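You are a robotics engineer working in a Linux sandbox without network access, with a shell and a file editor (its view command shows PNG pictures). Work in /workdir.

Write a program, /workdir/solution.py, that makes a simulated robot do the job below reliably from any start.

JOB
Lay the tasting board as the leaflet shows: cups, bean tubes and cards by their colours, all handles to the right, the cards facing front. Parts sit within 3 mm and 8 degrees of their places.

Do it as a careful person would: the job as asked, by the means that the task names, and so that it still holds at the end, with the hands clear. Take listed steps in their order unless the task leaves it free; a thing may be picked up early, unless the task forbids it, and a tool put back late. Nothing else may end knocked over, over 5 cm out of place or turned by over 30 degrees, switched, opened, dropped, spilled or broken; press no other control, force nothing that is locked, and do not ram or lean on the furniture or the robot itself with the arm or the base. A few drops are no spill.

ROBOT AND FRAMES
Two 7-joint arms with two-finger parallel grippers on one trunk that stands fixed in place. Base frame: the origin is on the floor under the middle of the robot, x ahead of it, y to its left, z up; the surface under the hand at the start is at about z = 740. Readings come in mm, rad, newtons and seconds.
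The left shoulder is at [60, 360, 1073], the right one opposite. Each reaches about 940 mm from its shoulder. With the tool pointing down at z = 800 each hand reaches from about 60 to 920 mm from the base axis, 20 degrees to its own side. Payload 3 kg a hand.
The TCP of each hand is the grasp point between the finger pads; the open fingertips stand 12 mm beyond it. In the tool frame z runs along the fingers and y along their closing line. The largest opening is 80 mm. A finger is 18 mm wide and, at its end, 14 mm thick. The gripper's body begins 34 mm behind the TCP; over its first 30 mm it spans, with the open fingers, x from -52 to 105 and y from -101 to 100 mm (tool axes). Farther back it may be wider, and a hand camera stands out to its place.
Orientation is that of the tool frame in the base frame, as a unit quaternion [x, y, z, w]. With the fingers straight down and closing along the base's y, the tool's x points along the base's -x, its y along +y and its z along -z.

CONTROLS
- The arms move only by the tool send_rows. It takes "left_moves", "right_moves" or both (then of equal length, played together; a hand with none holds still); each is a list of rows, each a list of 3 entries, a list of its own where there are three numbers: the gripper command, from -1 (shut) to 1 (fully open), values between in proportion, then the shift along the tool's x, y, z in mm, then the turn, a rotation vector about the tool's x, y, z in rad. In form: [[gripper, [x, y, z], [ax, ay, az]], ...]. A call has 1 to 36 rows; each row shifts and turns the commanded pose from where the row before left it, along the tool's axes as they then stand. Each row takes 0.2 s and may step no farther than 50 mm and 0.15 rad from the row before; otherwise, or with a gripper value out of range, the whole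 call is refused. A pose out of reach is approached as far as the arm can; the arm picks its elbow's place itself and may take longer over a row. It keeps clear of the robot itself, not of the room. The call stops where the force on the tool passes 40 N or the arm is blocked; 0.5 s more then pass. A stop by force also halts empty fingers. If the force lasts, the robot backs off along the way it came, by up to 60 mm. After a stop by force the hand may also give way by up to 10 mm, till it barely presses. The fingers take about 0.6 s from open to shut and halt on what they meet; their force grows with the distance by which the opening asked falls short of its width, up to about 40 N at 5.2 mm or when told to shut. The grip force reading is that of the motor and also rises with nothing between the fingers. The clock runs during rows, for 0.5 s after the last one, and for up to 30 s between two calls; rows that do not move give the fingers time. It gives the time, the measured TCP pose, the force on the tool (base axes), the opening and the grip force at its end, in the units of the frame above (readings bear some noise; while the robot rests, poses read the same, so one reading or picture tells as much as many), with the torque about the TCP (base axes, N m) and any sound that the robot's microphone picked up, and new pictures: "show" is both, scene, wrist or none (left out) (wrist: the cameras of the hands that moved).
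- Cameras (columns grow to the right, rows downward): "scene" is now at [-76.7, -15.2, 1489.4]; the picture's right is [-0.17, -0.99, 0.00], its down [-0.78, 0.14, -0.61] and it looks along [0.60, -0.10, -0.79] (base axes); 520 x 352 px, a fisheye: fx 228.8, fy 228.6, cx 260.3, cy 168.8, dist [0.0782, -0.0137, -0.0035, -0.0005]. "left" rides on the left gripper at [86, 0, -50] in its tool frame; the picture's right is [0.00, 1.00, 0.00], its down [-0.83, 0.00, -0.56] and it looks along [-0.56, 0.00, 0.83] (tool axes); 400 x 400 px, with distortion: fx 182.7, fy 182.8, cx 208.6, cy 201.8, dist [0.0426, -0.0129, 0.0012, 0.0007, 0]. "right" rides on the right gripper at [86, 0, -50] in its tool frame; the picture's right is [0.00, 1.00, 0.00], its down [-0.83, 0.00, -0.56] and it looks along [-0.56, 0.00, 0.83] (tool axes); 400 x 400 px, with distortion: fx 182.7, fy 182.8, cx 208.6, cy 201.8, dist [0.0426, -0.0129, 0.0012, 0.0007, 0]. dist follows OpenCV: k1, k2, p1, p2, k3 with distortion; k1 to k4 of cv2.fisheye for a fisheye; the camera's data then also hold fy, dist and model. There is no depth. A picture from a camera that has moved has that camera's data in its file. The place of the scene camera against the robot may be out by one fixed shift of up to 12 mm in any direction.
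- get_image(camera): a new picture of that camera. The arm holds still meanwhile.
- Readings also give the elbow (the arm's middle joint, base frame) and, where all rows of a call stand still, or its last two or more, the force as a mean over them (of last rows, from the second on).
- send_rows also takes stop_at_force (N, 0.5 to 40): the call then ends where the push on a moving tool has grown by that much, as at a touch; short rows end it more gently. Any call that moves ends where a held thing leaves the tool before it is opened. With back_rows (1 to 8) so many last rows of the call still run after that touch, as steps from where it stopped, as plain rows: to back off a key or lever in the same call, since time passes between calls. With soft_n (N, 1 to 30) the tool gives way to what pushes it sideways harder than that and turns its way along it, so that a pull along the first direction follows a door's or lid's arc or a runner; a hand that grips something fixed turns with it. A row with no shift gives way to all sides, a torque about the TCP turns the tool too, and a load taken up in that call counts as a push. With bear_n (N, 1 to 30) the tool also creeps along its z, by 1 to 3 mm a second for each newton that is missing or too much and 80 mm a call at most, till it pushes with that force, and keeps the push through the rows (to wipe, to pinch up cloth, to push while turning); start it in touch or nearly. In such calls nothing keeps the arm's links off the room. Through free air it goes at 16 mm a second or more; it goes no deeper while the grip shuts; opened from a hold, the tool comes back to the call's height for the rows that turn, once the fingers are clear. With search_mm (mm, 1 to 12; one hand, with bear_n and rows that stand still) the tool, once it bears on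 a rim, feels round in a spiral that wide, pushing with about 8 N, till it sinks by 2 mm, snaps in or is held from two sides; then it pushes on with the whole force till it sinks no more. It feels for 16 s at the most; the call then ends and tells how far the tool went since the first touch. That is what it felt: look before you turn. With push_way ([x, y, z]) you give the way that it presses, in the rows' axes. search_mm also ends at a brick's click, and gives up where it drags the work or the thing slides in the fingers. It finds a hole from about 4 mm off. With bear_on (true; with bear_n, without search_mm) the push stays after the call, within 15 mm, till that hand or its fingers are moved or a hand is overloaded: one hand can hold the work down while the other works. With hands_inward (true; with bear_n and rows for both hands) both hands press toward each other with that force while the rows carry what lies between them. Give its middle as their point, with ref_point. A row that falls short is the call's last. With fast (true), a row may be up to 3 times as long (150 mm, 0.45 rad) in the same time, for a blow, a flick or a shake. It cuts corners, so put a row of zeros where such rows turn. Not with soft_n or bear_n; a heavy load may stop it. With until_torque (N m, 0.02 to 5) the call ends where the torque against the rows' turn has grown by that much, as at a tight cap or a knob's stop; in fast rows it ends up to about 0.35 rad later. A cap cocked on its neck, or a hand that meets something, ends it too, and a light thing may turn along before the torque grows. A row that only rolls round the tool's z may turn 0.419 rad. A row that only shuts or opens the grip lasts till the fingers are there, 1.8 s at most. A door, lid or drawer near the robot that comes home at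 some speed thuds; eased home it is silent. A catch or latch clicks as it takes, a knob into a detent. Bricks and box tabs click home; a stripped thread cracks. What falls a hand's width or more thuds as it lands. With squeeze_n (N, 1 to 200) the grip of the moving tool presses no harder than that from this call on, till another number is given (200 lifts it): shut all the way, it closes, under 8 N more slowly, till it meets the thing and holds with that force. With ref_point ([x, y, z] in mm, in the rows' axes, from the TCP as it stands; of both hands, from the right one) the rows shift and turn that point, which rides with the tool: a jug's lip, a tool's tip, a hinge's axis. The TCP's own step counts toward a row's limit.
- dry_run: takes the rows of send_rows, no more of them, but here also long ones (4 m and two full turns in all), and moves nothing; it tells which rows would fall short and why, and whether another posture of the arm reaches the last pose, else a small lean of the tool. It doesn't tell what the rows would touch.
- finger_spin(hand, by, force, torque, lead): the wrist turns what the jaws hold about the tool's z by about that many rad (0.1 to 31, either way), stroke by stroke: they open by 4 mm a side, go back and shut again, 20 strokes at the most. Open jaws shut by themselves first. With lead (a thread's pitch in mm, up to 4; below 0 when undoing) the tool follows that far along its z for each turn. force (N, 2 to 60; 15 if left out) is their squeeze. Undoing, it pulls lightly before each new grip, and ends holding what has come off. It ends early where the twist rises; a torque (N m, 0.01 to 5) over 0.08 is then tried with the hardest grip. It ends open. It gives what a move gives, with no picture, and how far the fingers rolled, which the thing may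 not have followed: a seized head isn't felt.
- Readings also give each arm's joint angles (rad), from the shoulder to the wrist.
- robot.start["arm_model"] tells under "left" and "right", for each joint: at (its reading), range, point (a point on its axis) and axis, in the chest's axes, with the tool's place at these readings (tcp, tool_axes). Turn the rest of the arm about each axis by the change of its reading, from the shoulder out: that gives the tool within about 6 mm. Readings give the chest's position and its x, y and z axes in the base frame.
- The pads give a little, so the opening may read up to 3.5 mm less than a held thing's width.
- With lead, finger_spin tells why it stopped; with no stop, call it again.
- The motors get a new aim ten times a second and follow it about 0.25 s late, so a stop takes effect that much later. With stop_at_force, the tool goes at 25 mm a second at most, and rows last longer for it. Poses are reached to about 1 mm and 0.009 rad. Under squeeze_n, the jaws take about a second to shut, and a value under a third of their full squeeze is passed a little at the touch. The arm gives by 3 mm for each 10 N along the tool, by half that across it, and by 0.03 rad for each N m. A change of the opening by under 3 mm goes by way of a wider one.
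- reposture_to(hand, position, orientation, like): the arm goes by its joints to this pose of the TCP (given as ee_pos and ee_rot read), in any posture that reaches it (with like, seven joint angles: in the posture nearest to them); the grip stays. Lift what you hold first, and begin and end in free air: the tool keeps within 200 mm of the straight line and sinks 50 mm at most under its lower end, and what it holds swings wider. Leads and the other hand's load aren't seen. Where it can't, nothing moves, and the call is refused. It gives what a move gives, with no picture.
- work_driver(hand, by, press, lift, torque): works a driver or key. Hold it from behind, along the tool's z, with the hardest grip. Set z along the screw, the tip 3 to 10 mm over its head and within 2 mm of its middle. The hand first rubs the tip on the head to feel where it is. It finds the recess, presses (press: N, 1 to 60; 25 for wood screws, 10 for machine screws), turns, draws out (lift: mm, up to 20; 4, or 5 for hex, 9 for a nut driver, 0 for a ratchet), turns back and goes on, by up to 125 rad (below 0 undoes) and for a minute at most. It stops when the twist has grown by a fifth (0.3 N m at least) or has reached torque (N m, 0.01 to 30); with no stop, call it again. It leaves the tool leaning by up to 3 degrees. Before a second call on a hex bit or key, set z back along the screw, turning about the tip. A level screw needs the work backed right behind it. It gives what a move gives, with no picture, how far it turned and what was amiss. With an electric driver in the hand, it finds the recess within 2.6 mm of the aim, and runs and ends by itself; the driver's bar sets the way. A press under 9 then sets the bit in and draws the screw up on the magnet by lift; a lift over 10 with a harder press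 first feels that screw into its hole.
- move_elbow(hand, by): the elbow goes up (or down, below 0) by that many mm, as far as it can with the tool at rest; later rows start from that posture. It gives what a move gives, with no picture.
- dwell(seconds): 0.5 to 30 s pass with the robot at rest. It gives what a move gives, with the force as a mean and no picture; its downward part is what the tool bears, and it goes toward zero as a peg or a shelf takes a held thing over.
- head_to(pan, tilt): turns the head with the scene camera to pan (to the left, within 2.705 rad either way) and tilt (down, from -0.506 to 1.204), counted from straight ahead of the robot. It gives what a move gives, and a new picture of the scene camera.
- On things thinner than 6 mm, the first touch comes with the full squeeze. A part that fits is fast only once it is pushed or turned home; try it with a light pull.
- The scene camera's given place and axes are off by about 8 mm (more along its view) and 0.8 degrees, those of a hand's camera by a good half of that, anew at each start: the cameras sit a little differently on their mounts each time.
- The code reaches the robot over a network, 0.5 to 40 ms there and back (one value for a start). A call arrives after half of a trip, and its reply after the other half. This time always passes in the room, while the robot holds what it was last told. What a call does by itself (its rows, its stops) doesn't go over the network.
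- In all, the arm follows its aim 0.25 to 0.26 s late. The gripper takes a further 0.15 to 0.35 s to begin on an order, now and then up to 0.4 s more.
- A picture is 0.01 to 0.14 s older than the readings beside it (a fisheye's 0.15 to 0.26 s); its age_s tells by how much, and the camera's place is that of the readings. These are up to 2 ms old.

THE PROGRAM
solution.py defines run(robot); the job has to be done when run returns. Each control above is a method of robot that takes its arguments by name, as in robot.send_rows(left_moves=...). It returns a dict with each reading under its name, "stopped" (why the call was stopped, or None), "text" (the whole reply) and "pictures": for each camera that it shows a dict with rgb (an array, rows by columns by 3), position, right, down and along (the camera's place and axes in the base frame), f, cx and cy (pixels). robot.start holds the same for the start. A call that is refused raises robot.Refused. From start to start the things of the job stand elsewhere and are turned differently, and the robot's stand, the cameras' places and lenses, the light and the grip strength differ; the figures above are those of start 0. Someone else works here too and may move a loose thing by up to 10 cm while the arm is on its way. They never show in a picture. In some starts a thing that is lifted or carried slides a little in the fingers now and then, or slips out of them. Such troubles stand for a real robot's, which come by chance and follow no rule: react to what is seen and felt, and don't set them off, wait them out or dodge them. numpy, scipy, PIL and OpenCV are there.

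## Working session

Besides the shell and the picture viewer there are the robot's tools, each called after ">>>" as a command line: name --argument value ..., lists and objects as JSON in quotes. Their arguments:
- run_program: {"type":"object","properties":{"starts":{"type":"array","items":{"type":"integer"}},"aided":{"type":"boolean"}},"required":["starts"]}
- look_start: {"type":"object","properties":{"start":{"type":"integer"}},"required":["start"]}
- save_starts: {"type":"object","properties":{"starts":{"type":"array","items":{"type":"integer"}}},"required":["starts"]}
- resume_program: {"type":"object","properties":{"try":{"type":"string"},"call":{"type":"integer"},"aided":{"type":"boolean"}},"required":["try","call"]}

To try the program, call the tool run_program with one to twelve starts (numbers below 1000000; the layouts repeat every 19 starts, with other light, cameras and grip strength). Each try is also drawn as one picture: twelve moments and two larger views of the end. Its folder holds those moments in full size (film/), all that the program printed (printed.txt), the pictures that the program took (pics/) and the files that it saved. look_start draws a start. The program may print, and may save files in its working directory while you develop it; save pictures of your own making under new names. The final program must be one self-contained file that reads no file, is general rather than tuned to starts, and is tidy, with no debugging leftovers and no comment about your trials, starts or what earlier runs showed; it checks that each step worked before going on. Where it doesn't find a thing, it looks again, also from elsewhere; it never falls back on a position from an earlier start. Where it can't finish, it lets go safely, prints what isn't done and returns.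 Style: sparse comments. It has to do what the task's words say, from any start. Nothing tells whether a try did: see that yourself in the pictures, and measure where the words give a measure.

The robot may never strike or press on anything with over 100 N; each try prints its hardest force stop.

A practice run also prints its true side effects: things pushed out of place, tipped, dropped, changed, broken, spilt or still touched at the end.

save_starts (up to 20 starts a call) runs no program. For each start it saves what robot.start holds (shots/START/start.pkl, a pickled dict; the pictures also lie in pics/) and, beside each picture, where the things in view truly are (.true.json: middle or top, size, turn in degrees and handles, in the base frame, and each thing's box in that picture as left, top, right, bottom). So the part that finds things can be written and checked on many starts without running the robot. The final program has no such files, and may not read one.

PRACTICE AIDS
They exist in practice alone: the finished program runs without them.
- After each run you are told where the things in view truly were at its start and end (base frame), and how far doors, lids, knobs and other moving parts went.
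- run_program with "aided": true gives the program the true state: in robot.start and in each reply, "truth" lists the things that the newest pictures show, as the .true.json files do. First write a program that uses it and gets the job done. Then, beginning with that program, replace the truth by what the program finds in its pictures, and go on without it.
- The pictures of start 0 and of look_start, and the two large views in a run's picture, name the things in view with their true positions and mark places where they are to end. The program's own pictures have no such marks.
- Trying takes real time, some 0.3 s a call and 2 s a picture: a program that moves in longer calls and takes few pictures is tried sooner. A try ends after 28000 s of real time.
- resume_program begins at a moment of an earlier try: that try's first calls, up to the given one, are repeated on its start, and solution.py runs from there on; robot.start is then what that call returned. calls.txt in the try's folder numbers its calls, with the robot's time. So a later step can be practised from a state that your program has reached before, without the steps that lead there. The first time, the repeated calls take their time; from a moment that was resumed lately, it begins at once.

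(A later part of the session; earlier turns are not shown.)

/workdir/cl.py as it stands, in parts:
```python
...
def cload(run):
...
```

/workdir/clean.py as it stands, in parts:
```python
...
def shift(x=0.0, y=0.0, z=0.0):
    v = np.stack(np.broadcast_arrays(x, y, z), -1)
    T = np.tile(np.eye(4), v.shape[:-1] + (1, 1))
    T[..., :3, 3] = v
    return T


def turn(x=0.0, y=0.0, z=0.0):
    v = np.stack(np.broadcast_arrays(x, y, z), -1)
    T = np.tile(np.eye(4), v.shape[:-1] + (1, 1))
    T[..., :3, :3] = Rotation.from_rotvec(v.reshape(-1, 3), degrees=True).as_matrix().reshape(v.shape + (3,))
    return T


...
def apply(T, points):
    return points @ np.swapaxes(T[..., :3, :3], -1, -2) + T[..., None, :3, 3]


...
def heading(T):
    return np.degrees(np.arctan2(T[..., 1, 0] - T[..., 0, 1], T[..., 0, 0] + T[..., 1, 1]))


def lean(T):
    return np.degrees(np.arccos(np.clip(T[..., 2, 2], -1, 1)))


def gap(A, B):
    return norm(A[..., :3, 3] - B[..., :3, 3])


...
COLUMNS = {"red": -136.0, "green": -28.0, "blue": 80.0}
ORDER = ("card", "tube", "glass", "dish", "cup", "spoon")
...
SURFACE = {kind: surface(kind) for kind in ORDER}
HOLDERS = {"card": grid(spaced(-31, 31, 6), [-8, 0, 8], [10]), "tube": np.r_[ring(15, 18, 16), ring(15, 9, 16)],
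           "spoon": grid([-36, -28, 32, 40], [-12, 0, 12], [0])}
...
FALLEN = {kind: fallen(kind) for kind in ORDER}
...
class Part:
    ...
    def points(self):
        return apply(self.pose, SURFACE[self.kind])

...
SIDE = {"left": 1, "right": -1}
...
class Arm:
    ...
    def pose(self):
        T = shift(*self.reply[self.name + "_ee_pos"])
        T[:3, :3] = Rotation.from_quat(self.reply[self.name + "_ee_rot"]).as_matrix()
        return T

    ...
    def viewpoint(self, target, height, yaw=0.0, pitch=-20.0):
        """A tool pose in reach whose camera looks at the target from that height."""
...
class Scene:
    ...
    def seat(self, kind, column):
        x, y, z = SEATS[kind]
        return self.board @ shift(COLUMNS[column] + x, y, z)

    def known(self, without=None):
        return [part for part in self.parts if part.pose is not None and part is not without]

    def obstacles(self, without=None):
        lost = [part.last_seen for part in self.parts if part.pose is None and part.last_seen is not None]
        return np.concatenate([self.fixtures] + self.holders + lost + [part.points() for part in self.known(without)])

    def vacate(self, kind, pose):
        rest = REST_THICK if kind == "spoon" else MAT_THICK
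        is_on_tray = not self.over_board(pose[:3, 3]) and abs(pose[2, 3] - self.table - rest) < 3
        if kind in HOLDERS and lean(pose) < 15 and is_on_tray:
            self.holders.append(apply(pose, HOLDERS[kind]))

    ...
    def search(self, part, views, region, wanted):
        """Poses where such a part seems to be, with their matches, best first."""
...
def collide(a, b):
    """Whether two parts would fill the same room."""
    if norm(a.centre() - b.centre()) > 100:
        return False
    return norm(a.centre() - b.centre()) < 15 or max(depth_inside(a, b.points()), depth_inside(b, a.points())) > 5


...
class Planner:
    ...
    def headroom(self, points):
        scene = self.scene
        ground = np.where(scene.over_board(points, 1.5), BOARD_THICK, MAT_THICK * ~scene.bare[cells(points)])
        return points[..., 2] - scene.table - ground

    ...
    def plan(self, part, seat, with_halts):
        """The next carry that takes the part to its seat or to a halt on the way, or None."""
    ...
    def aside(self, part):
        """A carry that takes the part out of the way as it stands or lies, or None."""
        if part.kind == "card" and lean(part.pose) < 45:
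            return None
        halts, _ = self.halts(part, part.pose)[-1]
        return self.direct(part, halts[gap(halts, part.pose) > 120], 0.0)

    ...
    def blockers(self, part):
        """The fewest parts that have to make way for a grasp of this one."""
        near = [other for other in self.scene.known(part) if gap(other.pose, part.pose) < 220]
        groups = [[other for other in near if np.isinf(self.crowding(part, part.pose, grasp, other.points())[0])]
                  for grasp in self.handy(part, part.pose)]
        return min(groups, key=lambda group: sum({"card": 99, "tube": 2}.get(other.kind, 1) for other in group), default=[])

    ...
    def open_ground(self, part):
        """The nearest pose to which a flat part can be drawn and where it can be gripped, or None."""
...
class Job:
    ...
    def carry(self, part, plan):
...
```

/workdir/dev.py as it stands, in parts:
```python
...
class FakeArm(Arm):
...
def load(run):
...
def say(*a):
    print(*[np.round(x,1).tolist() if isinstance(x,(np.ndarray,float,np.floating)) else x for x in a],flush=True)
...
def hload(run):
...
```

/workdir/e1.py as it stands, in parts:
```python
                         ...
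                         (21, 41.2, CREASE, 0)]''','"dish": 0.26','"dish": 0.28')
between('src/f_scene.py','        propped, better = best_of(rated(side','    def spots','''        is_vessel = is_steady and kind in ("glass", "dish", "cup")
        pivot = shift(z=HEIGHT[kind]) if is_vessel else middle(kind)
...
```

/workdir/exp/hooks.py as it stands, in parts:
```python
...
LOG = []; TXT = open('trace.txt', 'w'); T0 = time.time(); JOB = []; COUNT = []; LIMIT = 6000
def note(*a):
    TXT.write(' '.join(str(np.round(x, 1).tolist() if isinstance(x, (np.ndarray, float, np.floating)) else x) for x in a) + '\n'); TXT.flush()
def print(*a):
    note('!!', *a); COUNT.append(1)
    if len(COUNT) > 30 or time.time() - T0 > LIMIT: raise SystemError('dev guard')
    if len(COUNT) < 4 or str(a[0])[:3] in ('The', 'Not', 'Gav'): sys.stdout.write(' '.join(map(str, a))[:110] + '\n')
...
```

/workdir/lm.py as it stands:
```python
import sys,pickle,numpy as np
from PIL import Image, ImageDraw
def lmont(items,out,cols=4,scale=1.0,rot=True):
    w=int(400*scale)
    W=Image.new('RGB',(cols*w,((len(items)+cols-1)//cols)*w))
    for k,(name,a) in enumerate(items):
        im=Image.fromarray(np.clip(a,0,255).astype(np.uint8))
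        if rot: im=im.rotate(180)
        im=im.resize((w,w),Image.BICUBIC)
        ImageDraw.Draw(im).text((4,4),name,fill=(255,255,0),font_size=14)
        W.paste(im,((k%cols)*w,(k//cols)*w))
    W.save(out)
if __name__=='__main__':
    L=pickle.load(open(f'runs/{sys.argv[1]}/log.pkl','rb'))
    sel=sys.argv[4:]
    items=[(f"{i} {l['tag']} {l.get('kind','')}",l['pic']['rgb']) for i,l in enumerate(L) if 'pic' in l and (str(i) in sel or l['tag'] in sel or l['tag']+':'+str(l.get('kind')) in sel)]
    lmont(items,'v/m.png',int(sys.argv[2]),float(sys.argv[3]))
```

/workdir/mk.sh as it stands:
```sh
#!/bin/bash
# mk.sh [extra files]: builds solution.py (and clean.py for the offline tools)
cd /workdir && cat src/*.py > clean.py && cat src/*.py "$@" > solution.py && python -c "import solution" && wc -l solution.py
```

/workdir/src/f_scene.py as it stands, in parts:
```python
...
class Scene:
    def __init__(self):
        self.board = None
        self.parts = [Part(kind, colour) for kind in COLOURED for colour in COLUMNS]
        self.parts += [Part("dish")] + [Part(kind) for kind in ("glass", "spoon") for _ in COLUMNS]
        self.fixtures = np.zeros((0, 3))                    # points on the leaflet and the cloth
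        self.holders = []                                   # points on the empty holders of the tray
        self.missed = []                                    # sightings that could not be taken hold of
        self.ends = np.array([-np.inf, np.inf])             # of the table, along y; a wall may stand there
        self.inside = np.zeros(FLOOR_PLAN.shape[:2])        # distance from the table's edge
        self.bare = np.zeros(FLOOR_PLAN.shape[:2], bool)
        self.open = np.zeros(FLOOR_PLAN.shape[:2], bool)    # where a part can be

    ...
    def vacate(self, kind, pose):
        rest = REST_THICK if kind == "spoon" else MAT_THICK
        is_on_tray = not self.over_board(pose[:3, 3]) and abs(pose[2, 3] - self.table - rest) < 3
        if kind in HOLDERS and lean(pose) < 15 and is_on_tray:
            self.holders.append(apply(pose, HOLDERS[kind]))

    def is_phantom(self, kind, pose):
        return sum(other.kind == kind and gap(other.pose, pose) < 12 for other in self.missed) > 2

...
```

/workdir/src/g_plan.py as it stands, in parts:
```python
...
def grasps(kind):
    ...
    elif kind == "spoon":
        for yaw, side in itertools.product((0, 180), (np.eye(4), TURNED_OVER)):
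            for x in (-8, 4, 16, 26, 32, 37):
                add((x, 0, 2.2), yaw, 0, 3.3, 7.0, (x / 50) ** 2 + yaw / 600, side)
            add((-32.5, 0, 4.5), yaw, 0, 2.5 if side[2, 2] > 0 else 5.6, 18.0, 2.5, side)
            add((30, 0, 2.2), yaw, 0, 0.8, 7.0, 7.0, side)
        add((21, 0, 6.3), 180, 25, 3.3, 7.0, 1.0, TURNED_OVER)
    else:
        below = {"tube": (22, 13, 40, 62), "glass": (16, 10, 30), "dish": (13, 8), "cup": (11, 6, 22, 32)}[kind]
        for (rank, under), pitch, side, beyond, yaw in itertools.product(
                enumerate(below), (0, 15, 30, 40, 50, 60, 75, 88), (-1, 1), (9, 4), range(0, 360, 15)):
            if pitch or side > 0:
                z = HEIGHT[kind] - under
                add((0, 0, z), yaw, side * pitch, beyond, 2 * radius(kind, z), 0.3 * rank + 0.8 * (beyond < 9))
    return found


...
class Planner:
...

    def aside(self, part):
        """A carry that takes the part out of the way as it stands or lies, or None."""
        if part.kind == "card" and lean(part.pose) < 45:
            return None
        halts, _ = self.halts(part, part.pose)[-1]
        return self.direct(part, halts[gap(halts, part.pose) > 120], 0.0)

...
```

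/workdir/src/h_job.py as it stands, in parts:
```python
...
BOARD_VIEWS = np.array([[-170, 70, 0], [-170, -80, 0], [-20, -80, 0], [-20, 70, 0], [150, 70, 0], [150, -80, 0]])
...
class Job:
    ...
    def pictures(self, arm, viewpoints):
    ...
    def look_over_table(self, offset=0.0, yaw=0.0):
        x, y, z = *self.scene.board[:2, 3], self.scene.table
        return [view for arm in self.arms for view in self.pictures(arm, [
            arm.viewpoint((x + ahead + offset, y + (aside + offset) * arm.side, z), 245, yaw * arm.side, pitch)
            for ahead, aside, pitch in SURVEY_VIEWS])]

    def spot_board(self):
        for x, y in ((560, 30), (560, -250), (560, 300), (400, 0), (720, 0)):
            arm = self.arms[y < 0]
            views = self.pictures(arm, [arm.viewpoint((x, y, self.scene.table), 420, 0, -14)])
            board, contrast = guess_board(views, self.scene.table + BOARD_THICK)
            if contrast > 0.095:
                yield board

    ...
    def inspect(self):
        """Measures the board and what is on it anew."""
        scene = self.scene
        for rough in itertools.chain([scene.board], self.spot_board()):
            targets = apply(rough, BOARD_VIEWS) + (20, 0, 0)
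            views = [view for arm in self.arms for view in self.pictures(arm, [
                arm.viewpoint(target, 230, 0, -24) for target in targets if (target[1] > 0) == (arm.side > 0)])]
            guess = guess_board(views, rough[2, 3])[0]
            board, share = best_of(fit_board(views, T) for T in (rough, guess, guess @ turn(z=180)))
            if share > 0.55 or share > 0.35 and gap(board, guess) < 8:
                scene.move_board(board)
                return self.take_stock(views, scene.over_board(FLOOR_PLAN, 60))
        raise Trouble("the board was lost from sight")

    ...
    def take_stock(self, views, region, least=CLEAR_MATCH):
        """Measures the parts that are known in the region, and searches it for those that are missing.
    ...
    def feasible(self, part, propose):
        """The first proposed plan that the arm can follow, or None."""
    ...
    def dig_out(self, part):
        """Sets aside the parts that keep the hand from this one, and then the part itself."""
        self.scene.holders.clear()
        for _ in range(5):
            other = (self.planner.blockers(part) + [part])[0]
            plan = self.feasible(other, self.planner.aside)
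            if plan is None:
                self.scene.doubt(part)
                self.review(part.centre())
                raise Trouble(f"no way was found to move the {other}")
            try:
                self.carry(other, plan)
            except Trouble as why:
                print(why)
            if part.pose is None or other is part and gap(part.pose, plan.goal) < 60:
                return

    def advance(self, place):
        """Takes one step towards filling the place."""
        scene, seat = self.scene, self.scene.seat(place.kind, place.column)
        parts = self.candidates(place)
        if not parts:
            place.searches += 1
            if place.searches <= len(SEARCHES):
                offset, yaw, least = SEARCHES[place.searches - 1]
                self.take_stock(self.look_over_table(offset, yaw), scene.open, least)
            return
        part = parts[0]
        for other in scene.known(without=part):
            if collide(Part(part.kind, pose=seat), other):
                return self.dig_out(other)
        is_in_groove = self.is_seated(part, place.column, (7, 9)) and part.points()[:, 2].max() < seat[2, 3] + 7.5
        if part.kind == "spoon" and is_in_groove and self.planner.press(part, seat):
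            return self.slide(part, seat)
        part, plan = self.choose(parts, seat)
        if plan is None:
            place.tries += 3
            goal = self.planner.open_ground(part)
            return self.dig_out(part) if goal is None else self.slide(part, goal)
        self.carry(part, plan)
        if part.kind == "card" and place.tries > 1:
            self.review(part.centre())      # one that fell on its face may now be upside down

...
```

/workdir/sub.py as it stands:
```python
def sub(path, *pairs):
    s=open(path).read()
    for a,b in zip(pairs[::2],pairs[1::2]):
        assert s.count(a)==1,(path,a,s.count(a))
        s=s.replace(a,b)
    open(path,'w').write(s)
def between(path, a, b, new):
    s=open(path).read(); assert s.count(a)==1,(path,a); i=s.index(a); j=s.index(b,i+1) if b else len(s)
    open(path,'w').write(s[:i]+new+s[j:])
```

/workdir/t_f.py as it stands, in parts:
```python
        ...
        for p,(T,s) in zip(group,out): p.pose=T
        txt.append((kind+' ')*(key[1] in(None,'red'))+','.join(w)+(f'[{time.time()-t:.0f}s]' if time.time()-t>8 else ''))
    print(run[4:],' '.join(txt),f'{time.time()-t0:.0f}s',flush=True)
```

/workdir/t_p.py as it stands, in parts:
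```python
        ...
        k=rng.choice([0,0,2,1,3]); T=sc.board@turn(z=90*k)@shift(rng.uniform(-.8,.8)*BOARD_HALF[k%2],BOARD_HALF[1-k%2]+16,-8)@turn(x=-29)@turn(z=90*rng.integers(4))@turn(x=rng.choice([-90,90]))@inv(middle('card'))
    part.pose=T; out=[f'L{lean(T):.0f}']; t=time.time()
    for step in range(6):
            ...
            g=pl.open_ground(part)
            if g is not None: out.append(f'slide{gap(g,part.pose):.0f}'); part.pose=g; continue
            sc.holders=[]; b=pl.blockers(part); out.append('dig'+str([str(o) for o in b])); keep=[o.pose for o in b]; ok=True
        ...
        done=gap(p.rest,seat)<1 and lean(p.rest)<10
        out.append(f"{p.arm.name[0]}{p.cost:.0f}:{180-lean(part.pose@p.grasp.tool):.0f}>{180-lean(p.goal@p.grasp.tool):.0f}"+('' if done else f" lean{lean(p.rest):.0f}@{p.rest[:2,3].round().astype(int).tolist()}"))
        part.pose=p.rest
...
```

View /workdir/v/m.png

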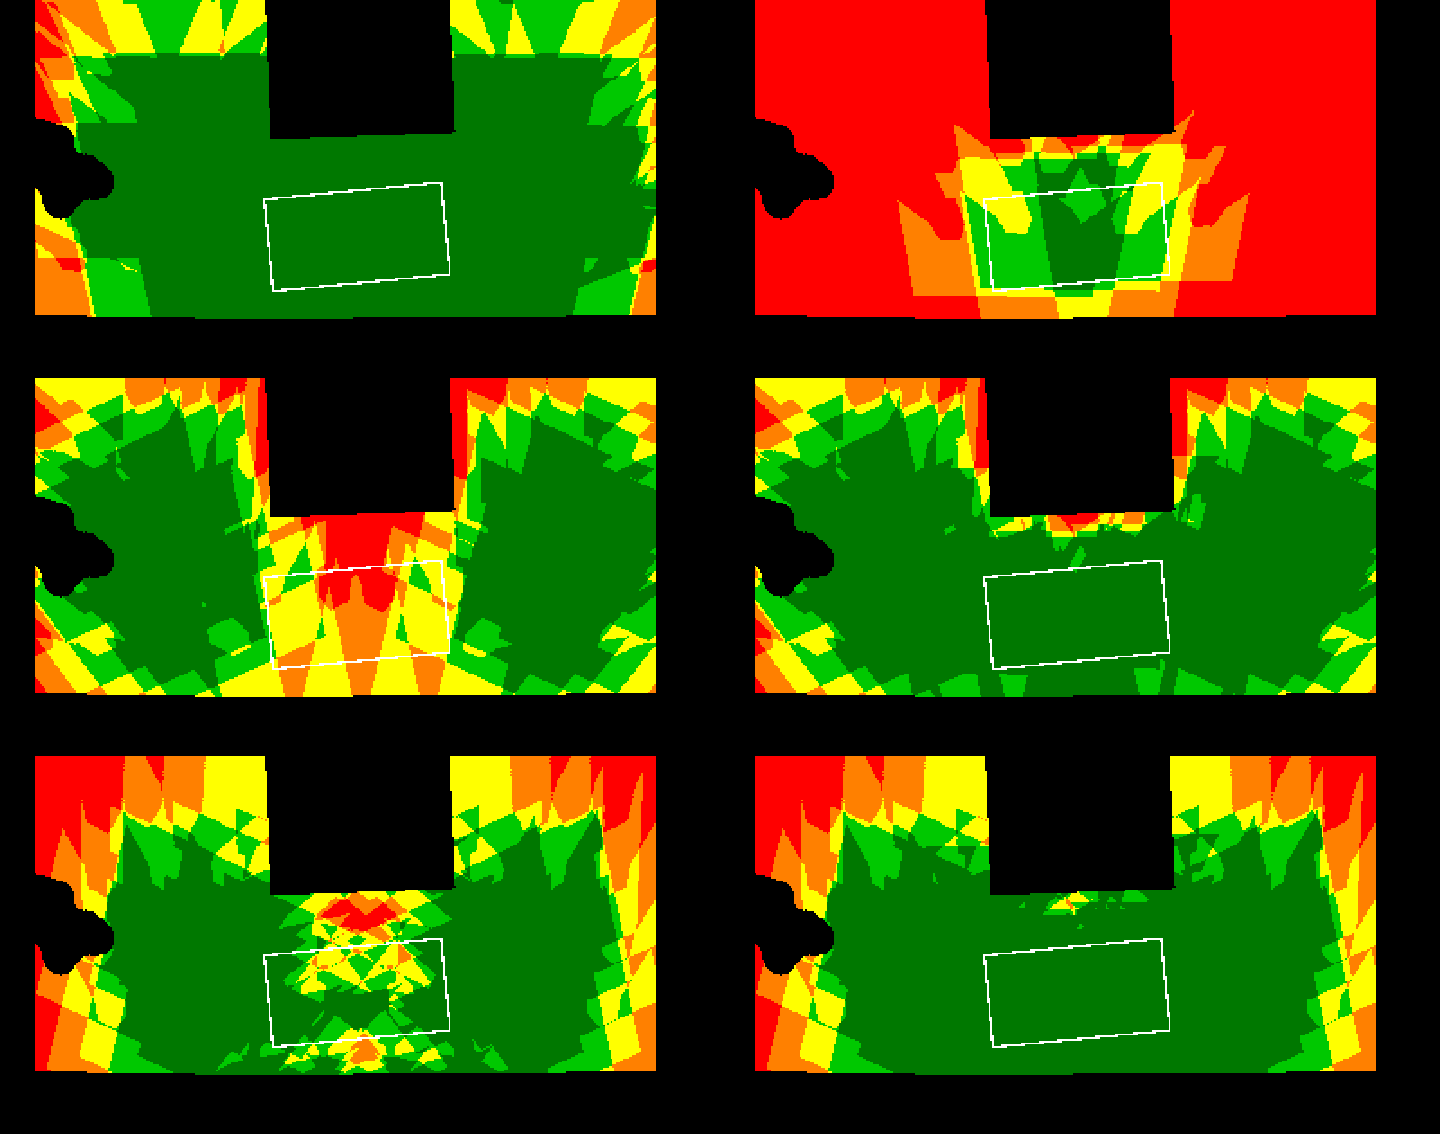

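```bash
cd /workdir && ls runs/044_*/log.pkl; cat sub.py; cat > t_p3.py <<'E'
# t_p3.py run kind n seed [full]: fallen parts close to the cards
from dev import *
run,kind,n=sys.argv[1],sys.argv[2],int(sys.argv[3]); rng=np.random.default_rng(int(sys.argv[4])); full=len(sys.argv)>5
L,arms,sc=hload(run); l=[l for l in L if l['tag']=='take'][0]; sc.board=l['board']
for p,(k,c,T) in zip(sc.parts,l['parts']): p.pose=T
del L
for k in ORDER[:ORDER.index(kind)]+ORDER[ORDER.index(kind)+1:]*full:
    for p,c in zip([p for p in sc.parts if p.kind==k],['blue'] if k=='dish' else COLUMNS): (sc.vacate(p) if sc.vacate.__code__.co_argcount==2 else sc.vacate(k,p.pose)); p.pose=sc.seat(k,c)
pl=Planner(sc,list(arms.values())); group=[p for p in sc.parts if p.kind==kind]; origins=[p.pose for p in group]; H=list(sc.holders)
cards=cKDTree(np.concatenate([p.points() for p in sc.parts if p.kind=='card'])); ATT=FALLEN[kind]+[np.eye(4)]*(kind!='tube'); bad=0
for it in range(n):
    j=rng.integers(len(group)); sc.holders=list(H); cols=['blue'] if kind=='dish' else list(COLUMNS)
    for i,(p,c) in enumerate(zip(group,cols)): p.pose=sc.seat(kind,c) if i<j or full else origins[i]
    part=group[j]; seat=sc.seat(kind,cols[j]); others=cKDTree(sc.obstacles(without=part))
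    while True:
        loc=(rng.uniform(-190,130),rng.uniform(20,150),0); xy=apply(sc.board,np.array([loc]))[0,:2]; c=np.r_[xy,0]; yaw=rng.random()*360
        T=shift(*xy)@turn(z=heading(sc.board)+yaw)@ATT[rng.integers(len(ATT))]
        pts=apply(T,SURFACE[kind]); g=pts[:,2]-sc.table-pl.headroom(pts); T=shift(z=sc.table+g.max())@T
        if g.min()==g.max() and others.query(apply(T,SURFACE[kind]))[0].min()>3 and cards.query(apply(T,SURFACE[kind]))[0].min()<(15 if g.max()>20 else 30) and not any(collide(Part(kind,pose=T),o) for o in sc.known(part)): break
    part.pose=T; out=[f'L{lean(T):.0f}']; t=time.time()
    for step in range(6):
        p=pl.plan(part,seat,True)
        if p is None:
            g=pl.open_ground(part)
            if g is not None: out.append(f'slide{gap(g,part.pose):.0f}'); part.pose=g; continue
            sc.holders=[]; keep=[(o,o.pose) for o in sc.known(part)]; ok=False
            for _ in range(5):
                o=(pl.blockers(part)+[part])[0]; a=pl.aside(o); out.append('dig:'+str(o))
                if a is None: break
                o.pose=a.rest
                if o is part: ok=True; break
            for o,T_ in keep: o.pose=T_
            if not ok: out.append('NONE'); bad+=1; break
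            continue
        done=gap(p.rest,seat)<1 and lean(p.rest)<10
        out.append(f"{p.arm.name[0]}{p.cost:.0f}"+('' if done else f" lean{lean(p.rest):.0f}"))
        part.pose=p.rest
        if done: break
    if any('dig' in o for o in out): print(j,np.round(loc[:2]).tolist(),round(yaw),*out,f'{time.time()-t:.0f}s',flush=True)
print(kind,'bad',bad,'of',n)
E
export OMP_NUM_THREADS=1; (timeout 500 python t_p3.py 044_start110 tube 30 0 > o1.txt 2>&1 &) ; timeout 500 sh -c 'python t_p3.py 044_start112 glass 16 0; python t_p3.py 044_start112 spoon 16 0;  python t_p3.py 044_start112 cup 10 0' > o2.txt 2>&1; cat o1.txt o2.txt
```

```text
def sub(path, *pairs):
    s=open(path).read()
    for a,b in zip(pairs[::2],pairs[1::2]):
        assert s.count(a)==1,(path,a,s.count(a))
        s=s.replace(a,b)
    open(path,'w').write(s)
def between(path, a, b, new):
    s=open(path).read(); assert s.count(a)==1,(path,a); i=s.index(a); j=s.index(b,i+1) if b else len(s)
    open(path,'w').write(s[:i]+new+s[j:])
Traceback (most recent call last):
  File "/workdir/t_p3.py", line 4, in <module>
    L,arms,sc=hload(run); l=[l for l in L if l['tag']=='take'][0]; sc.board=l['board']
              ~~~~~^^^^^
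  File "/workdir/dev.py", line 50, in hload
    L=pickle.load(open(f'runs/{run}/log.pkl','rb'))
                  ~~~~^^^^^^^^^^^^^^^^^^^^^^^^^^^^
FileNotFoundError: [Errno 2] No such file or directory: 'runs/044_start110/log.pkl'
Traceback (most recent call last):
  File "/workdir/t_p3.py", line 4, in <module>
    L,arms,sc=hload(run); l=[l for l in L if l['tag']=='take'][0]; sc.board=l['board']
              ~~~~~^^^^^
  File "/workdir/dev.py", line 50, in hload
    L=pickle.load(open(f'runs/{run}/log.pkl','rb'))
                  ~~~~^^^^^^^^^^^^^^^^^^^^^^^^^^^^
FileNotFoundError: [Errno 2] No such file or directory: 'runs/044_start112/log.pkl'
Traceback (most recent call last):
  File "/workdir/t_p3.py", line 4, in <module>
    L,arms,sc=hload(run); l=[l for l in L if l['tag']=='take'][0]; sc.board=l['board']
              ~~~~~^^^^^
  File "/workdir/dev.py", line 50, in hload
    L=pickle.load(open(f'runs/{run}/log.pkl','rb'))
                  ~~~~^^^^^^^^^^^^^^^^^^^^^^^^^^^^
FileNotFoundError: [Errno 2] No such file or directory: 'runs/044_start112/log.pkl'
Traceback (most recent call last):
  File "/workdir/t_p3.py", line 4, in <module>
    L,arms,sc=hload(run); l=[l for l in L if l['tag']=='take'][0]; sc.board=l['board']
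              ~~~~~^^^^^
  File "/workdir/dev.py", line 50, in hload
    L=pickle.load(open(f'runs/{run}/log.pkl','rb'))
                  ~~~~^^^^^^^^^^^^^^^^^^^^^^^^^^^^
FileNotFoundError: [Errno 2] No such file or directory: 'runs/044_start112/log.pkl'ls: cannot access 'runs/044_*/log.pkl': No such file or directory
```

```bash
cd /workdir && ls runs/*/log.pkl 2>/dev/null; export OMP_NUM_THREADS=1; cat > mksc.py <<'E'
from cl import *
sc,arms,N,view,vs=cload(sys.argv[1])
for _,g in itertools.groupby(sc.parts,str):
    g=list(g)
    for p,(T,m) in zip(g,sc.search(g[0],vs,sc.open,len(g))): p.pose=T; say(str(p),m,T[:3,3])
pickle.dump(dict(board=sc.board,fixtures=sc.fixtures,inside=sc.inside,bare=sc.bare,open=sc.open,ends=sc.ends,poses=[p.pose for p in sc.parts]),open(f'sc_{sys.argv[1]}.pkl','wb'))
E
python mksc.py 049_start126 | tail -8; python - <<'E'
from sub import *
between('t_p3.py',"L,arms,sc=hload","for k in ORDER[:ORDER","""d=pickle.load(open(f'sc_{run}.pkl','rb')); sc=Scene(); sc.__dict__.update(d); arms={n:FakeArm(n) for n in SIDE}
for p,T in zip(sc.parts,d['poses']): p.pose=T
""")
E
(timeout 450 python t_p3.py 049_start126 tube 30 0 > o1.txt 2>&1 &) ; timeout 450 sh -c 'python t_p3.py 049_start126 glass 16 0; python t_p3.py 049_start126 spoon 16 0;  python t_p3.py 049_start126 cup 10 0' > o2.txt 2>&1; cat o1.txt o2.txt
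```

```text
runs/005_start0/log.pkl
runs/006_start0/log.pkl
runs/007_start0/log.pkl
runs/008_start0/log.pkl
runs/013_start10/log.pkl
runs/013_start12/log.pkl
runs/013_start15/log.pkl
runs/013_start17/log.pkl
runs/013_start3/log.pkl
runs/013_start4/log.pkl
runs/013_start6/log.pkl
runs/013_start7/log.pkl
runs/013_start8/log.pkl
runs/013_start9/log.pkl
runs/022_start19/log.pkl
runs/023_start19/log.pkl
runs/024_start19/log.pkl
runs/027_start30/log.pkl
runs/028_start30/log.pkl
runs/029_start30/log.pkl
runs/030_start30/log.pkl
runs/031_start27/log.pkl
runs/031_start33/log.pkl
runs/031_start35/log.pkl
runs/038_start72/log.pkl
blue cup 0.9 [514.8, 403.4, 747.9]
dish 1.4 [768.0, 272.2, 739.9]
glass 1.2 [752.9, 356.4, 759.1]
glass 1.0 [470.1, 582.4, 739.9]
glass 0.7 [609.4, 287.7, 747.9]
spoon 1.6 [422.7, -414.3, 755.9]
spoon 1.4 [540.3, -408.1, 755.9]
spoon 1.2 [657.1, -402.3, 755.9]
2 [-22.0, 60.0] 175 L90 dig:green card NONE 2s
1 [106.0, 55.0] 194 L90 dig:blue card NONE 3s
2 [88.0, 61.0] 183 L90 dig:blue card NONE 3s
1 [-136.0, 39.0] 44 L90 dig:red tube dig:green tube l4 lean90 l6 10s
tube bad 3 of 30
1 [-44.0, 26.0] 291 L87 dig:green tube dig:glass l3 lean87 l4 lean0 l2 10s
glass bad 0 of 16
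2 [-27.0, 65.0] 358 L0 dig:green card NONE 1s
2 [-68.0, 62.0] 358 L0 dig:green card NONE 1s
1 [10.0, 74.0] 221 L180 dig:green card NONE 1s
2 [-182.0, 44.0] 87 L180 dig:red tube dig:glass dig:spoon l3 lean180 l9 lean0 l4 4s
2 [-46.0, 58.0] 190 L180 dig:glass dig:glass dig:spoon l3 lean180 l9 lean0 l4 3s
0 [-76.0, 94.0] 181 L0 dig:green card NONE 2s
1 [-137.0, 69.0] 5 L180 dig:red card NONE 1s
1 [-42.0, 94.0] 10 L0 dig:green card NONE 2s
0 [-8.0, 59.0] 168 L0 dig:green card NONE 1s
1 [-141.0, 61.0] 19 L0 dig:red card NONE 1s
1 [55.0, 63.0] 336 L0 dig:blue card NONE 1s
2 [-76.0, 56.0] 263 L180 dig:red tube dig:green tube dig:glass dig:glass dig:spoon l3 lean180 l9 lean0 l4 5s
1 [3.0, 70.0] 3 L0 dig:blue card NONE 1s
1 [20.0, 56.0] 197 L0 dig:green card NONE 1s
2 [-90.0, 30.0] 282 L180 dig:green tube dig:glass dig:spoon l9 lean0 l4 3s
1 [21.0, 33.0] 94 L0 dig:green tube dig:blue tube dig:glass dig:glass dig:spoon r4 4s
spoon bad 11 of 16
1 [130.0, 61.0] 120 L79 dig:glass dig:green cup r6 5s
cup bad 0 of 10
```

```bash
cd /workdir && python - <<'E'
from sub import *
sub('src/h_job.py',
"""    def spot_board(self):
""","""    def look_over_board(self, board):
        targets = apply(board, BOARD_VIEWS) + (20, 0, 0)
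        return [view for arm in self.arms for view in self.pictures(arm, [
            arm.viewpoint(target, 230, 0, -24) for target in targets if (target[1] > 0) == (arm.side > 0)])]

    def spot_board(self):
""",
"""            targets = apply(rough, BOARD_VIEWS) + (20, 0, 0)
            views = [view for arm in self.arms for view in self.pictures(arm, [
                arm.viewpoint(target, 230, 0, -24) for target in targets if (target[1] > 0) == (arm.side > 0)])]
""","""            views = self.look_over_board(rough)
""",
"self.take_stock(self.look_over_table(offset, yaw), scene.open, least)",
"self.take_stock(self.look_over_board(scene.board) + self.look_over_table(offset, yaw), scene.open, least)")
sub('src/f_scene.py',
"""        self.missed = []  ""","""        self.slots = []                                     # the poses that the cards had in theirs
        self.missed = []  """,
"""            self.holders.append(apply(pose, HOLDERS[kind]))
""","""            self.holders.append(apply(pose, HOLDERS[kind]))
            if kind == "card":
                self.slots.append(shift(*pose[:3, 3]) @ turn(z=heading(pose)))
""")
sub('src/g_plan.py',
'''        """A carry that takes the part out of the way as it stands or lies, or None."""
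        if part.kind == "card" and lean(part.pose) < 45:
            return None
        halts, _ = self.halts(part, part.pose)[-1]
''','''        """A carry that takes the part out of the way as it stands or lies, or None; a card goes back to the tray."""
        if part.kind == "card" and lean(part.pose) < 45:
            halts = np.reshape(self.scene.slots, (-1, 4, 4))
            halts = halts[np.all([gap(halts, other.pose) > 40 for other in self.scene.known()], 0)]
        else:
            halts, _ = self.halts(part, part.pose)[-1]
''','"tube": (22, 13, 40, 62)','"tube": (22, 13, 40, 62, 76)')
E
./mk.sh; export OMP_NUM_THREADS=1
(timeout 550 sh -c 'python t_p3.py 049_start126 tube 30 0; python t_p3.py 049_start126 tube 12 1 full' > o1.txt 2>&1 &) ; timeout 550 sh -c 'python t_p3.py 049_start126 spoon 16 0;  python t_p3.py 049_start126 glass 10 0 full; python t_p3.py 049_start126 dish 10 0' > o2.txt 2>&1; sleep 60; cat o1.txt o2.txt
```

```text
1960 solution.py
2 [-22.0, 60.0] 175 L90 dig:green card dig:blue tube r6 5s
2 [88.0, 61.0] 183 L90 dig:blue card dig:blue tube r3 lean90 r10 lean0 r1 9s
tube bad 0 of 30
1 [7.0, 24.0] 291 L90 dig:green cup dig:blue cup dig:green tube l6 lean0 l2 11s
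1 [-103.0, 65.0] 358 L90 dig:red tube dig:red tube dig:glass dig:green tube l3 lean90 l5 lean0 l2 16s
2 [-11.0, 61.0] 354 L90 dig:green tube dig:glass dig:blue tube l3 lean90 l10 lean0 l3 14s
1 [23.0, 40.0] 272 L90 dig:green cup dig:blue cup dig:glass dig:green tube l5 lean0 l2 11s
1 [21.0, 41.0] 57 L90 dig:glass dig:glass dig:green tube r8 lean0 r1 9s
0 [88.0, 64.0] 177 L90 dig:blue card dig:glass dig:red tube r7 lean0 r2 9s
2 [-78.0, 57.0] 4 L90 dig:glass dig:blue tube l3 lean90 l12 lean0 l3 13s
2 [-27.0, 65.0] 358 L0 dig:green card dig:glass dig:glass dig:glass dig:spoon l4 lean0 l4 3s
2 [-68.0, 62.0] 358 L0 dig:green card dig:glass dig:glass dig:glass dig:spoon l4 3s
1 [10.0, 74.0] 221 L180 dig:green card dig:glass dig:glass dig:glass dig:glass NONE 3s
2 [-182.0, 44.0] 87 L180 dig:red tube dig:glass dig:spoon l3 lean180 l9 lean0 l4 4s
2 [-46.0, 58.0] 190 L180 dig:glass dig:glass dig:spoon l3 lean180 l9 lean0 l4 4s
0 [-76.0, 94.0] 181 L0 dig:green card dig:glass dig:glass dig:spoon l5 3s
1 [-137.0, 69.0] 5 L180 dig:red card dig:glass dig:glass dig:spoon l6 lean180 l9 lean0 l3 3s
1 [-42.0, 94.0] 10 L0 dig:green card dig:glass dig:spoon r3 3s
0 [-8.0, 59.0] 168 L0 dig:green card dig:glass dig:glass dig:glass dig:glass NONE 3s
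1 [-141.0, 61.0] 19 L0 dig:red card dig:glass dig:spoon l3 1s
1 [55.0, 63.0] 336 L0 dig:blue card dig:glass dig:spoon r3 1s
2 [-76.0, 56.0] 263 L180 dig:red tube dig:green tube dig:glass dig:glass dig:spoon l3 lean180 l9 lean0 l4 5s
1 [3.0, 70.0] 3 L0 dig:blue card dig:glass dig:glass dig:spoon r3 2s
1 [20.0, 56.0] 197 L0 dig:green card dig:glass dig:glass dig:glass dig:glass NONE 3s
2 [-90.0, 30.0] 282 L180 dig:green tube dig:glass dig:spoon l9 lean0 l4 3s
1 [21.0, 33.0] 94 L0 dig:green tube dig:blue tube dig:glass dig:glass dig:spoon r4 4s
spoon bad 3 of 16
glass bad 0 of 10
0 [-86.0, 63.0] 219 L85 dig:red card dig:glass dig:dish l4 lean85 l7 10s
0 [-77.0, 82.0] 90 L85 dig:red card dig:green card dig:dish l4 lean85 l8 10s
0 [19.0, 64.0] 62 L85 dig:green card dig:glass dig:dish l5 lean85 l7 6s
0 [128.0, 74.0] 70 L85 dig:blue card dig:dish r3 lean85 r3 8s
0 [20.0, 57.0] 136 L0 dig:glass dig:dish l2 20s
0 [-87.0, 64.0] 309 L85 dig:green card dig:red tube dig:dish l5 6s
0 [-87.0, 63.0] 211 L85 dig:red card dig:glass dig:dish l4 lean85 l7 8s
dish bad 0 of 10
```

```bash
cd /workdir && python - <<'E'
from sub import *
sub('src/h_job.py',"self.feasible(other, self.planner.aside)","self.feasible(other, partial(self.planner.aside, clear_of=part.pose))")
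sub('src/g_plan.py',"def aside(self, part):","def aside(self, part, clear_of):","halts[gap(halts, part.pose) > 120]","halts[gap(halts, clear_of) > 140]")
sub('t_p3.py',"pl.aside(o)","pl.aside(o,part.pose)")
sub('t_p.py',"pl.aside(o)","pl.aside(o,part.pose)")
E
./mk.sh; export OMP_NUM_THREADS=1
timeout 550 sh -c 'python t_p3.py 049_start126 tube 14 1 full' > o1.txt 2>&1 &
timeout 550 sh -c 'python t_p3.py 049_start126 spoon 16 0;  python t_p3.py 049_start126 dish 10 0' > o2.txt 2>&1; wait; cat o1.txt o2.txt | sed 's/dig://g'; sed -n 198,212p runs/049_start126/calls.txt; ls exp; grep -l resume exp/* 
```

```text
1960 solution.py
1 [7.0, 24.0] 291 L90 green cup blue cup green tube l6 lean0 l2 15s
1 [-103.0, 65.0] 358 L90 red tube glass green tube l3 lean90 l5 lean0 l2 22s
2 [-11.0, 61.0] 354 L90 green tube glass blue tube l3 lean90 l10 lean0 l3 13s
1 [23.0, 40.0] 272 L90 green cup blue cup glass green tube l5 lean0 l2 12s
1 [21.0, 41.0] 57 L90 glass glass green tube r8 lean0 r1 10s
0 [88.0, 64.0] 177 L90 blue card glass red tube r7 lean0 r2 9s
2 [-78.0, 57.0] 4 L90 glass blue tube l3 lean90 l12 lean0 l3 13s
1 [26.0, 35.0] 250 L90 glass green tube r7 lean0 r1 8s
0 [127.0, 65.0] 201 L90 glass red tube r4 lean90 r7 lean0 r2 13s
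0 [-99.0, 32.0] 117 L90 glass red tube l9 lean0 l1 9s
1 [-48.0, 62.0] 180 L90 red tube glass green tube r7 lean0 r1 9s
0 [-106.0, 61.0] 10 L90 glass red tube l3 lean90 l11 lean0 l1 12s
0 [-95.0, 36.0] 262 L90 glass glass red tube l5 lean90 l5 lean0 l2 16s
tube bad 0 of 14
1 18s
tube bad 0 of 12
2 [-27.0, 65.0] 358 L0 green card glass glass spoon l4 lean0 l4 5s
2 [-68.0, 62.0] 358 L0 green card glass glass spoon l4 4s
1 [10.0, 74.0] 221 L180 green card glass glass spoon l9 lean0 l3 5s
2 [-182.0, 44.0] 87 L180 red tube glass spoon l2 lean180 l4 lean0 l4 6s
2 [-46.0, 58.0] 190 L180 glass glass spoon l5 lean0 l4 4s
0 [-76.0, 94.0] 181 L0 green card glass spoon r1 lean0 r4 5s
1 [-137.0, 69.0] 5 L180 red card glass spoon l11 lean0 l3 3s
1 [-42.0, 94.0] 10 L0 green card glass spoon l3 4s
0 [-8.0, 59.0] 168 L0 green card glass glass spoon r4 4s
1 [-141.0, 61.0] 19 L0 red card glass spoon l3 3s
1 [55.0, 63.0] 336 L0 blue card glass spoon r3 2s
2 [-76.0, 56.0] 263 L180 red tube green tube glass glass spoon l3 lean180 l9 lean0 l4 5s
1 [3.0, 70.0] 3 L0 blue card glass spoon r3 2s
1 [20.0, 56.0] 197 L0 green card glass glass spoon l6 2s
2 [-90.0, 30.0] 282 L180 green tube glass spoon l9 lean0 l4 3s
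1 [21.0, 33.0] 94 L0 green tube blue tube glass glass spoon r4 4s
spoon bad 0 of 16
0 [-86.0, 63.0] 219 L85 red card glass dish l5 6s
0 [-77.0, 82.0] 90 L85 red card green card dish l3 lean85 l6 10s
0 [19.0, 64.0] 62 L85 green card glass dish l7 6s
0 [128.0, 74.0] 70 L85 blue card dish r3 lean85 r3 10s
0 [20.0, 57.0] 136 L0 glass dish r1 22s
0 [-87.0, 64.0] 309 L85 green card red tube dish l2 lean85 l11 14s
0 [-87.0, 63.0] 211 L85 red card glass dish l5 5s
dish bad 0 of 10
198 319.2 s get_image
199 320.8 s send_rows
200 322.5 s send_rows
201 330.0 s send_rows
202 331.5 s send_rows
203 333.4 s send_rows
204 335.0 s send_rows
205 336.9 s send_rows
206 338.0 s move_elbow
207 340.7 s send_rows
208 343.5 s send_rows
209 345.6 s send_rows
210 347.6 s send_rows
211 349.7 s send_rows
212 349.7 s get_image
_pre.py
base.py
collect.py
drift.py
drop.py
drop2.py
dry.py
flip.py
flip2.py
hooks.py
m1.py
proto.py
sp.py
sp2.py
vis0.py
wrist.py
```

```bash
cd /workdir && cat > exp/dig.py <<'E'

# at the end, sends the cards back to the tray once
_next=Job.next_place; DONE=[]
def next_place(self):
    p=_next(self)
    if p is None and not DONE:
        DONE.append(1)
        for card in [q for q in self.scene.known() if q.kind=='card']:
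            self.scene.holders.clear()
            plan=self.feasible(card,partial(self.planner.aside,clear_of=card.pose))
            if plan is None: print('NO ASIDE',card); continue
            try: self.carry(card,plan)
            except Trouble as why: print(why)
            note('ASIDE',str(card),plan.goal[:3,3],[(t['centre'],t['yaw'],t['tilt']) for t in LOG[-1]['truth'] if card.colour+' origin' in t['name']])
        return _next(self)
    return p
Job.next_place=next_place
E
./mk.sh exp/hooks.py exp/dig.py
```

```text
2053 solution.py
```

>>> run_program --starts '[126,127]' --aided true

```text
start 126: the program ran to its end; ended at 1422 s after 920 calls; force stops 0; side effects: none; picture: runs/050_start126/film.png
truly, at the start (base frame, mm): tasting board middle [513.0, 4.0, 752.0], turned -84.0 degrees; red origin card middle [528.0, -272.0, 779.0], turned -87.0 degrees; red bean tube middle [642.0, -345.0, 791.0], turned -87.0 degrees; small water glass middle [788.0, 359.0, 762.0], turned -83.0 degrees; red tasting cup middle [610.0, 394.0, 774.0], turned -70.0 degrees; tasting spoon middle [422.0, -416.0, 759.0], turned 3.0 degrees; green origin card middle [648.0, -266.0, 779.0], turned -87.0 degrees; green bean tube middle [432.0, -356.0, 791.0], turned -87.0 degrees; small water glass middle [470.0, 581.0, 776.0], turned -165.0 degrees; green tasting cup middle [421.0, 394.0, 774.0], turned -105.0 degrees; tasting spoon middle [540.0, -410.0, 759.0], turned 3.0 degrees; blue origin card middle [408.0, -278.0, 779.0], turned -87.0 degrees; blue bean tube middle [537.0, -351.0, 791.0], turned -87.0 degrees; small water glass middle [610.0, 286.0, 784.0], turned -74.0 degrees; blue tasting cup middle [520.0, 395.0, 774.0],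 turned -55.0 degrees; tasting spoon middle [658.0, -403.0, 759.0], turned 3.0 degrees
truly, at the end (base frame, mm): tasting board middle [513.0, 4.0, 752.0], turned -84.0 degrees; red origin card middle [581.0, 148.0, 781.0], turned -84.0 degrees; red bean tube middle [532.0, 115.0, 789.0], turned -36.0 degrees; small water glass middle [548.0, -50.0, 790.0], turned -44.0 degrees; red tasting cup middle [462.0, 133.0, 780.0], turned -84.0 degrees; tasting spoon middle [413.0, 131.0, 764.0], turned -85.0 degrees; green origin card middle [591.0, 40.0, 781.0], turned -85.0 degrees; green bean tube middle [542.0, 7.0, 789.0], turned -51.0 degrees; small water glass middle [538.0, 57.0, 790.0], turned 141.0 degrees; green tasting cup middle [472.0, 25.0, 780.0], turned -85.0 degrees; tasting spoon middle [423.0, 23.0, 764.0], turned -85.0 degrees; blue origin card middle [602.0, -68.0, 781.0], turned -84.0 degrees; blue bean tube middle [553.0, -101.0, 789.0], turned -61.0 degrees; small water glass middle [526.0, 164.0, 790.0], turned -93.0 degrees; blue tasting cup middle [483.0, -82.0, 780.0], turned -82.0 degrees; tasting spoon middle [434.0, -83.0, 764.0], turned -85.0 degrees
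the left hand holds nothing
the left arm stopped: stopped in row 8 (left hand): the held thing left the tool; the commanded pose is now th
the glass may not be where it should be
The board is laid.

start 127: the program ran to its end; ended at 1002 s after 650 calls; force stops 0; side effects: none; picture: runs/050_start127/film.png
truly, at the start (base frame, mm): tasting board middle [530.0, 118.0, 752.0], turned 98.0 degrees; red origin card middle [475.0, -164.0, 779.0], turned -93.0 degrees; red bean tube middle [581.0, -248.0, 791.0], turned -93.0 degrees; small water glass middle [334.0, 236.0, 776.0], turned -109.0 degrees; red tasting cup middle [560.0, 494.0, 774.0], turned -70.0 degrees; tasting spoon middle [356.0, -297.0, 759.0], turned -3.0 degrees; green origin card middle [595.0, -170.0, 779.0], turned -93.0 degrees; green bean tube middle [371.0, -239.0, 791.0], turned -93.0 degrees; small water glass middle [719.0, 493.0, 776.0], turned -139.0 degrees; green tasting cup middle [371.0, 493.0, 774.0], turned -105.0 degrees; tasting spoon middle [473.0, -302.0, 759.0], turned -3.0 degrees; blue origin card middle [355.0, -159.0, 779.0], turned -93.0 degrees; blue bean tube middle [476.0, -243.0, 791.0], turned -93.0 degrees; small water glass middle [343.0, 76.0, 776.0], turned 118.0 degrees; blue tasting cup middle [470.0, 495.0, 774.0], turned -55.0 degrees; tasting spoon middle [591.0, -308.0, 759.0], turned -3.0 degrees
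truly, at the end (base frame, mm): tasting board middle [530.0, 118.0, 752.0], turned 98.0 degrees; red origin card middle [356.0, -158.0, 779.0], turned -92.0 degrees; red bean tube middle [515.0, 8.0, 789.0], turned -70.0 degrees; small water glass middle [507.0, 64.0, 790.0], turned -116.0 degrees; red tasting cup middle [585.0, -9.0, 780.0], turned 98.0 degrees; tasting spoon middle [605.0, 209.0, 764.0], turned 98.0 degrees; green origin card middle [476.0, -164.0, 779.0], turned -92.0 degrees; green bean tube middle [500.0, 114.0, 789.0], turned -70.0 degrees; small water glass middle [493.0, 171.0, 790.0], turned -176.0 degrees; green tasting cup middle [571.0, 98.0, 780.0], turned 98.0 degrees; tasting spoon middle [620.0, 102.0, 764.0], turned 98.0 degrees; blue origin card middle [438.0, 187.0, 781.0], turned 98.0 degrees; blue bean tube middle [486.0, 222.0, 789.0], turned -55.0 degrees; small water glass middle [521.0, -42.0, 790.0], turned 126.0 degrees; blue tasting cup middle [556.0, 205.0, 780.0], turned 97.0 degrees; tasting spoon middle [634.0, -6.0, 764.0], turned 98.0 degrees
the red tube may not be where it should be
the green cup may not be where it should be
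Gave up: the right arm stopped: stopped in row 12 (right hand): the arm was blocked (forearm on something outs
Not done: card of the red column, card of the green column
```

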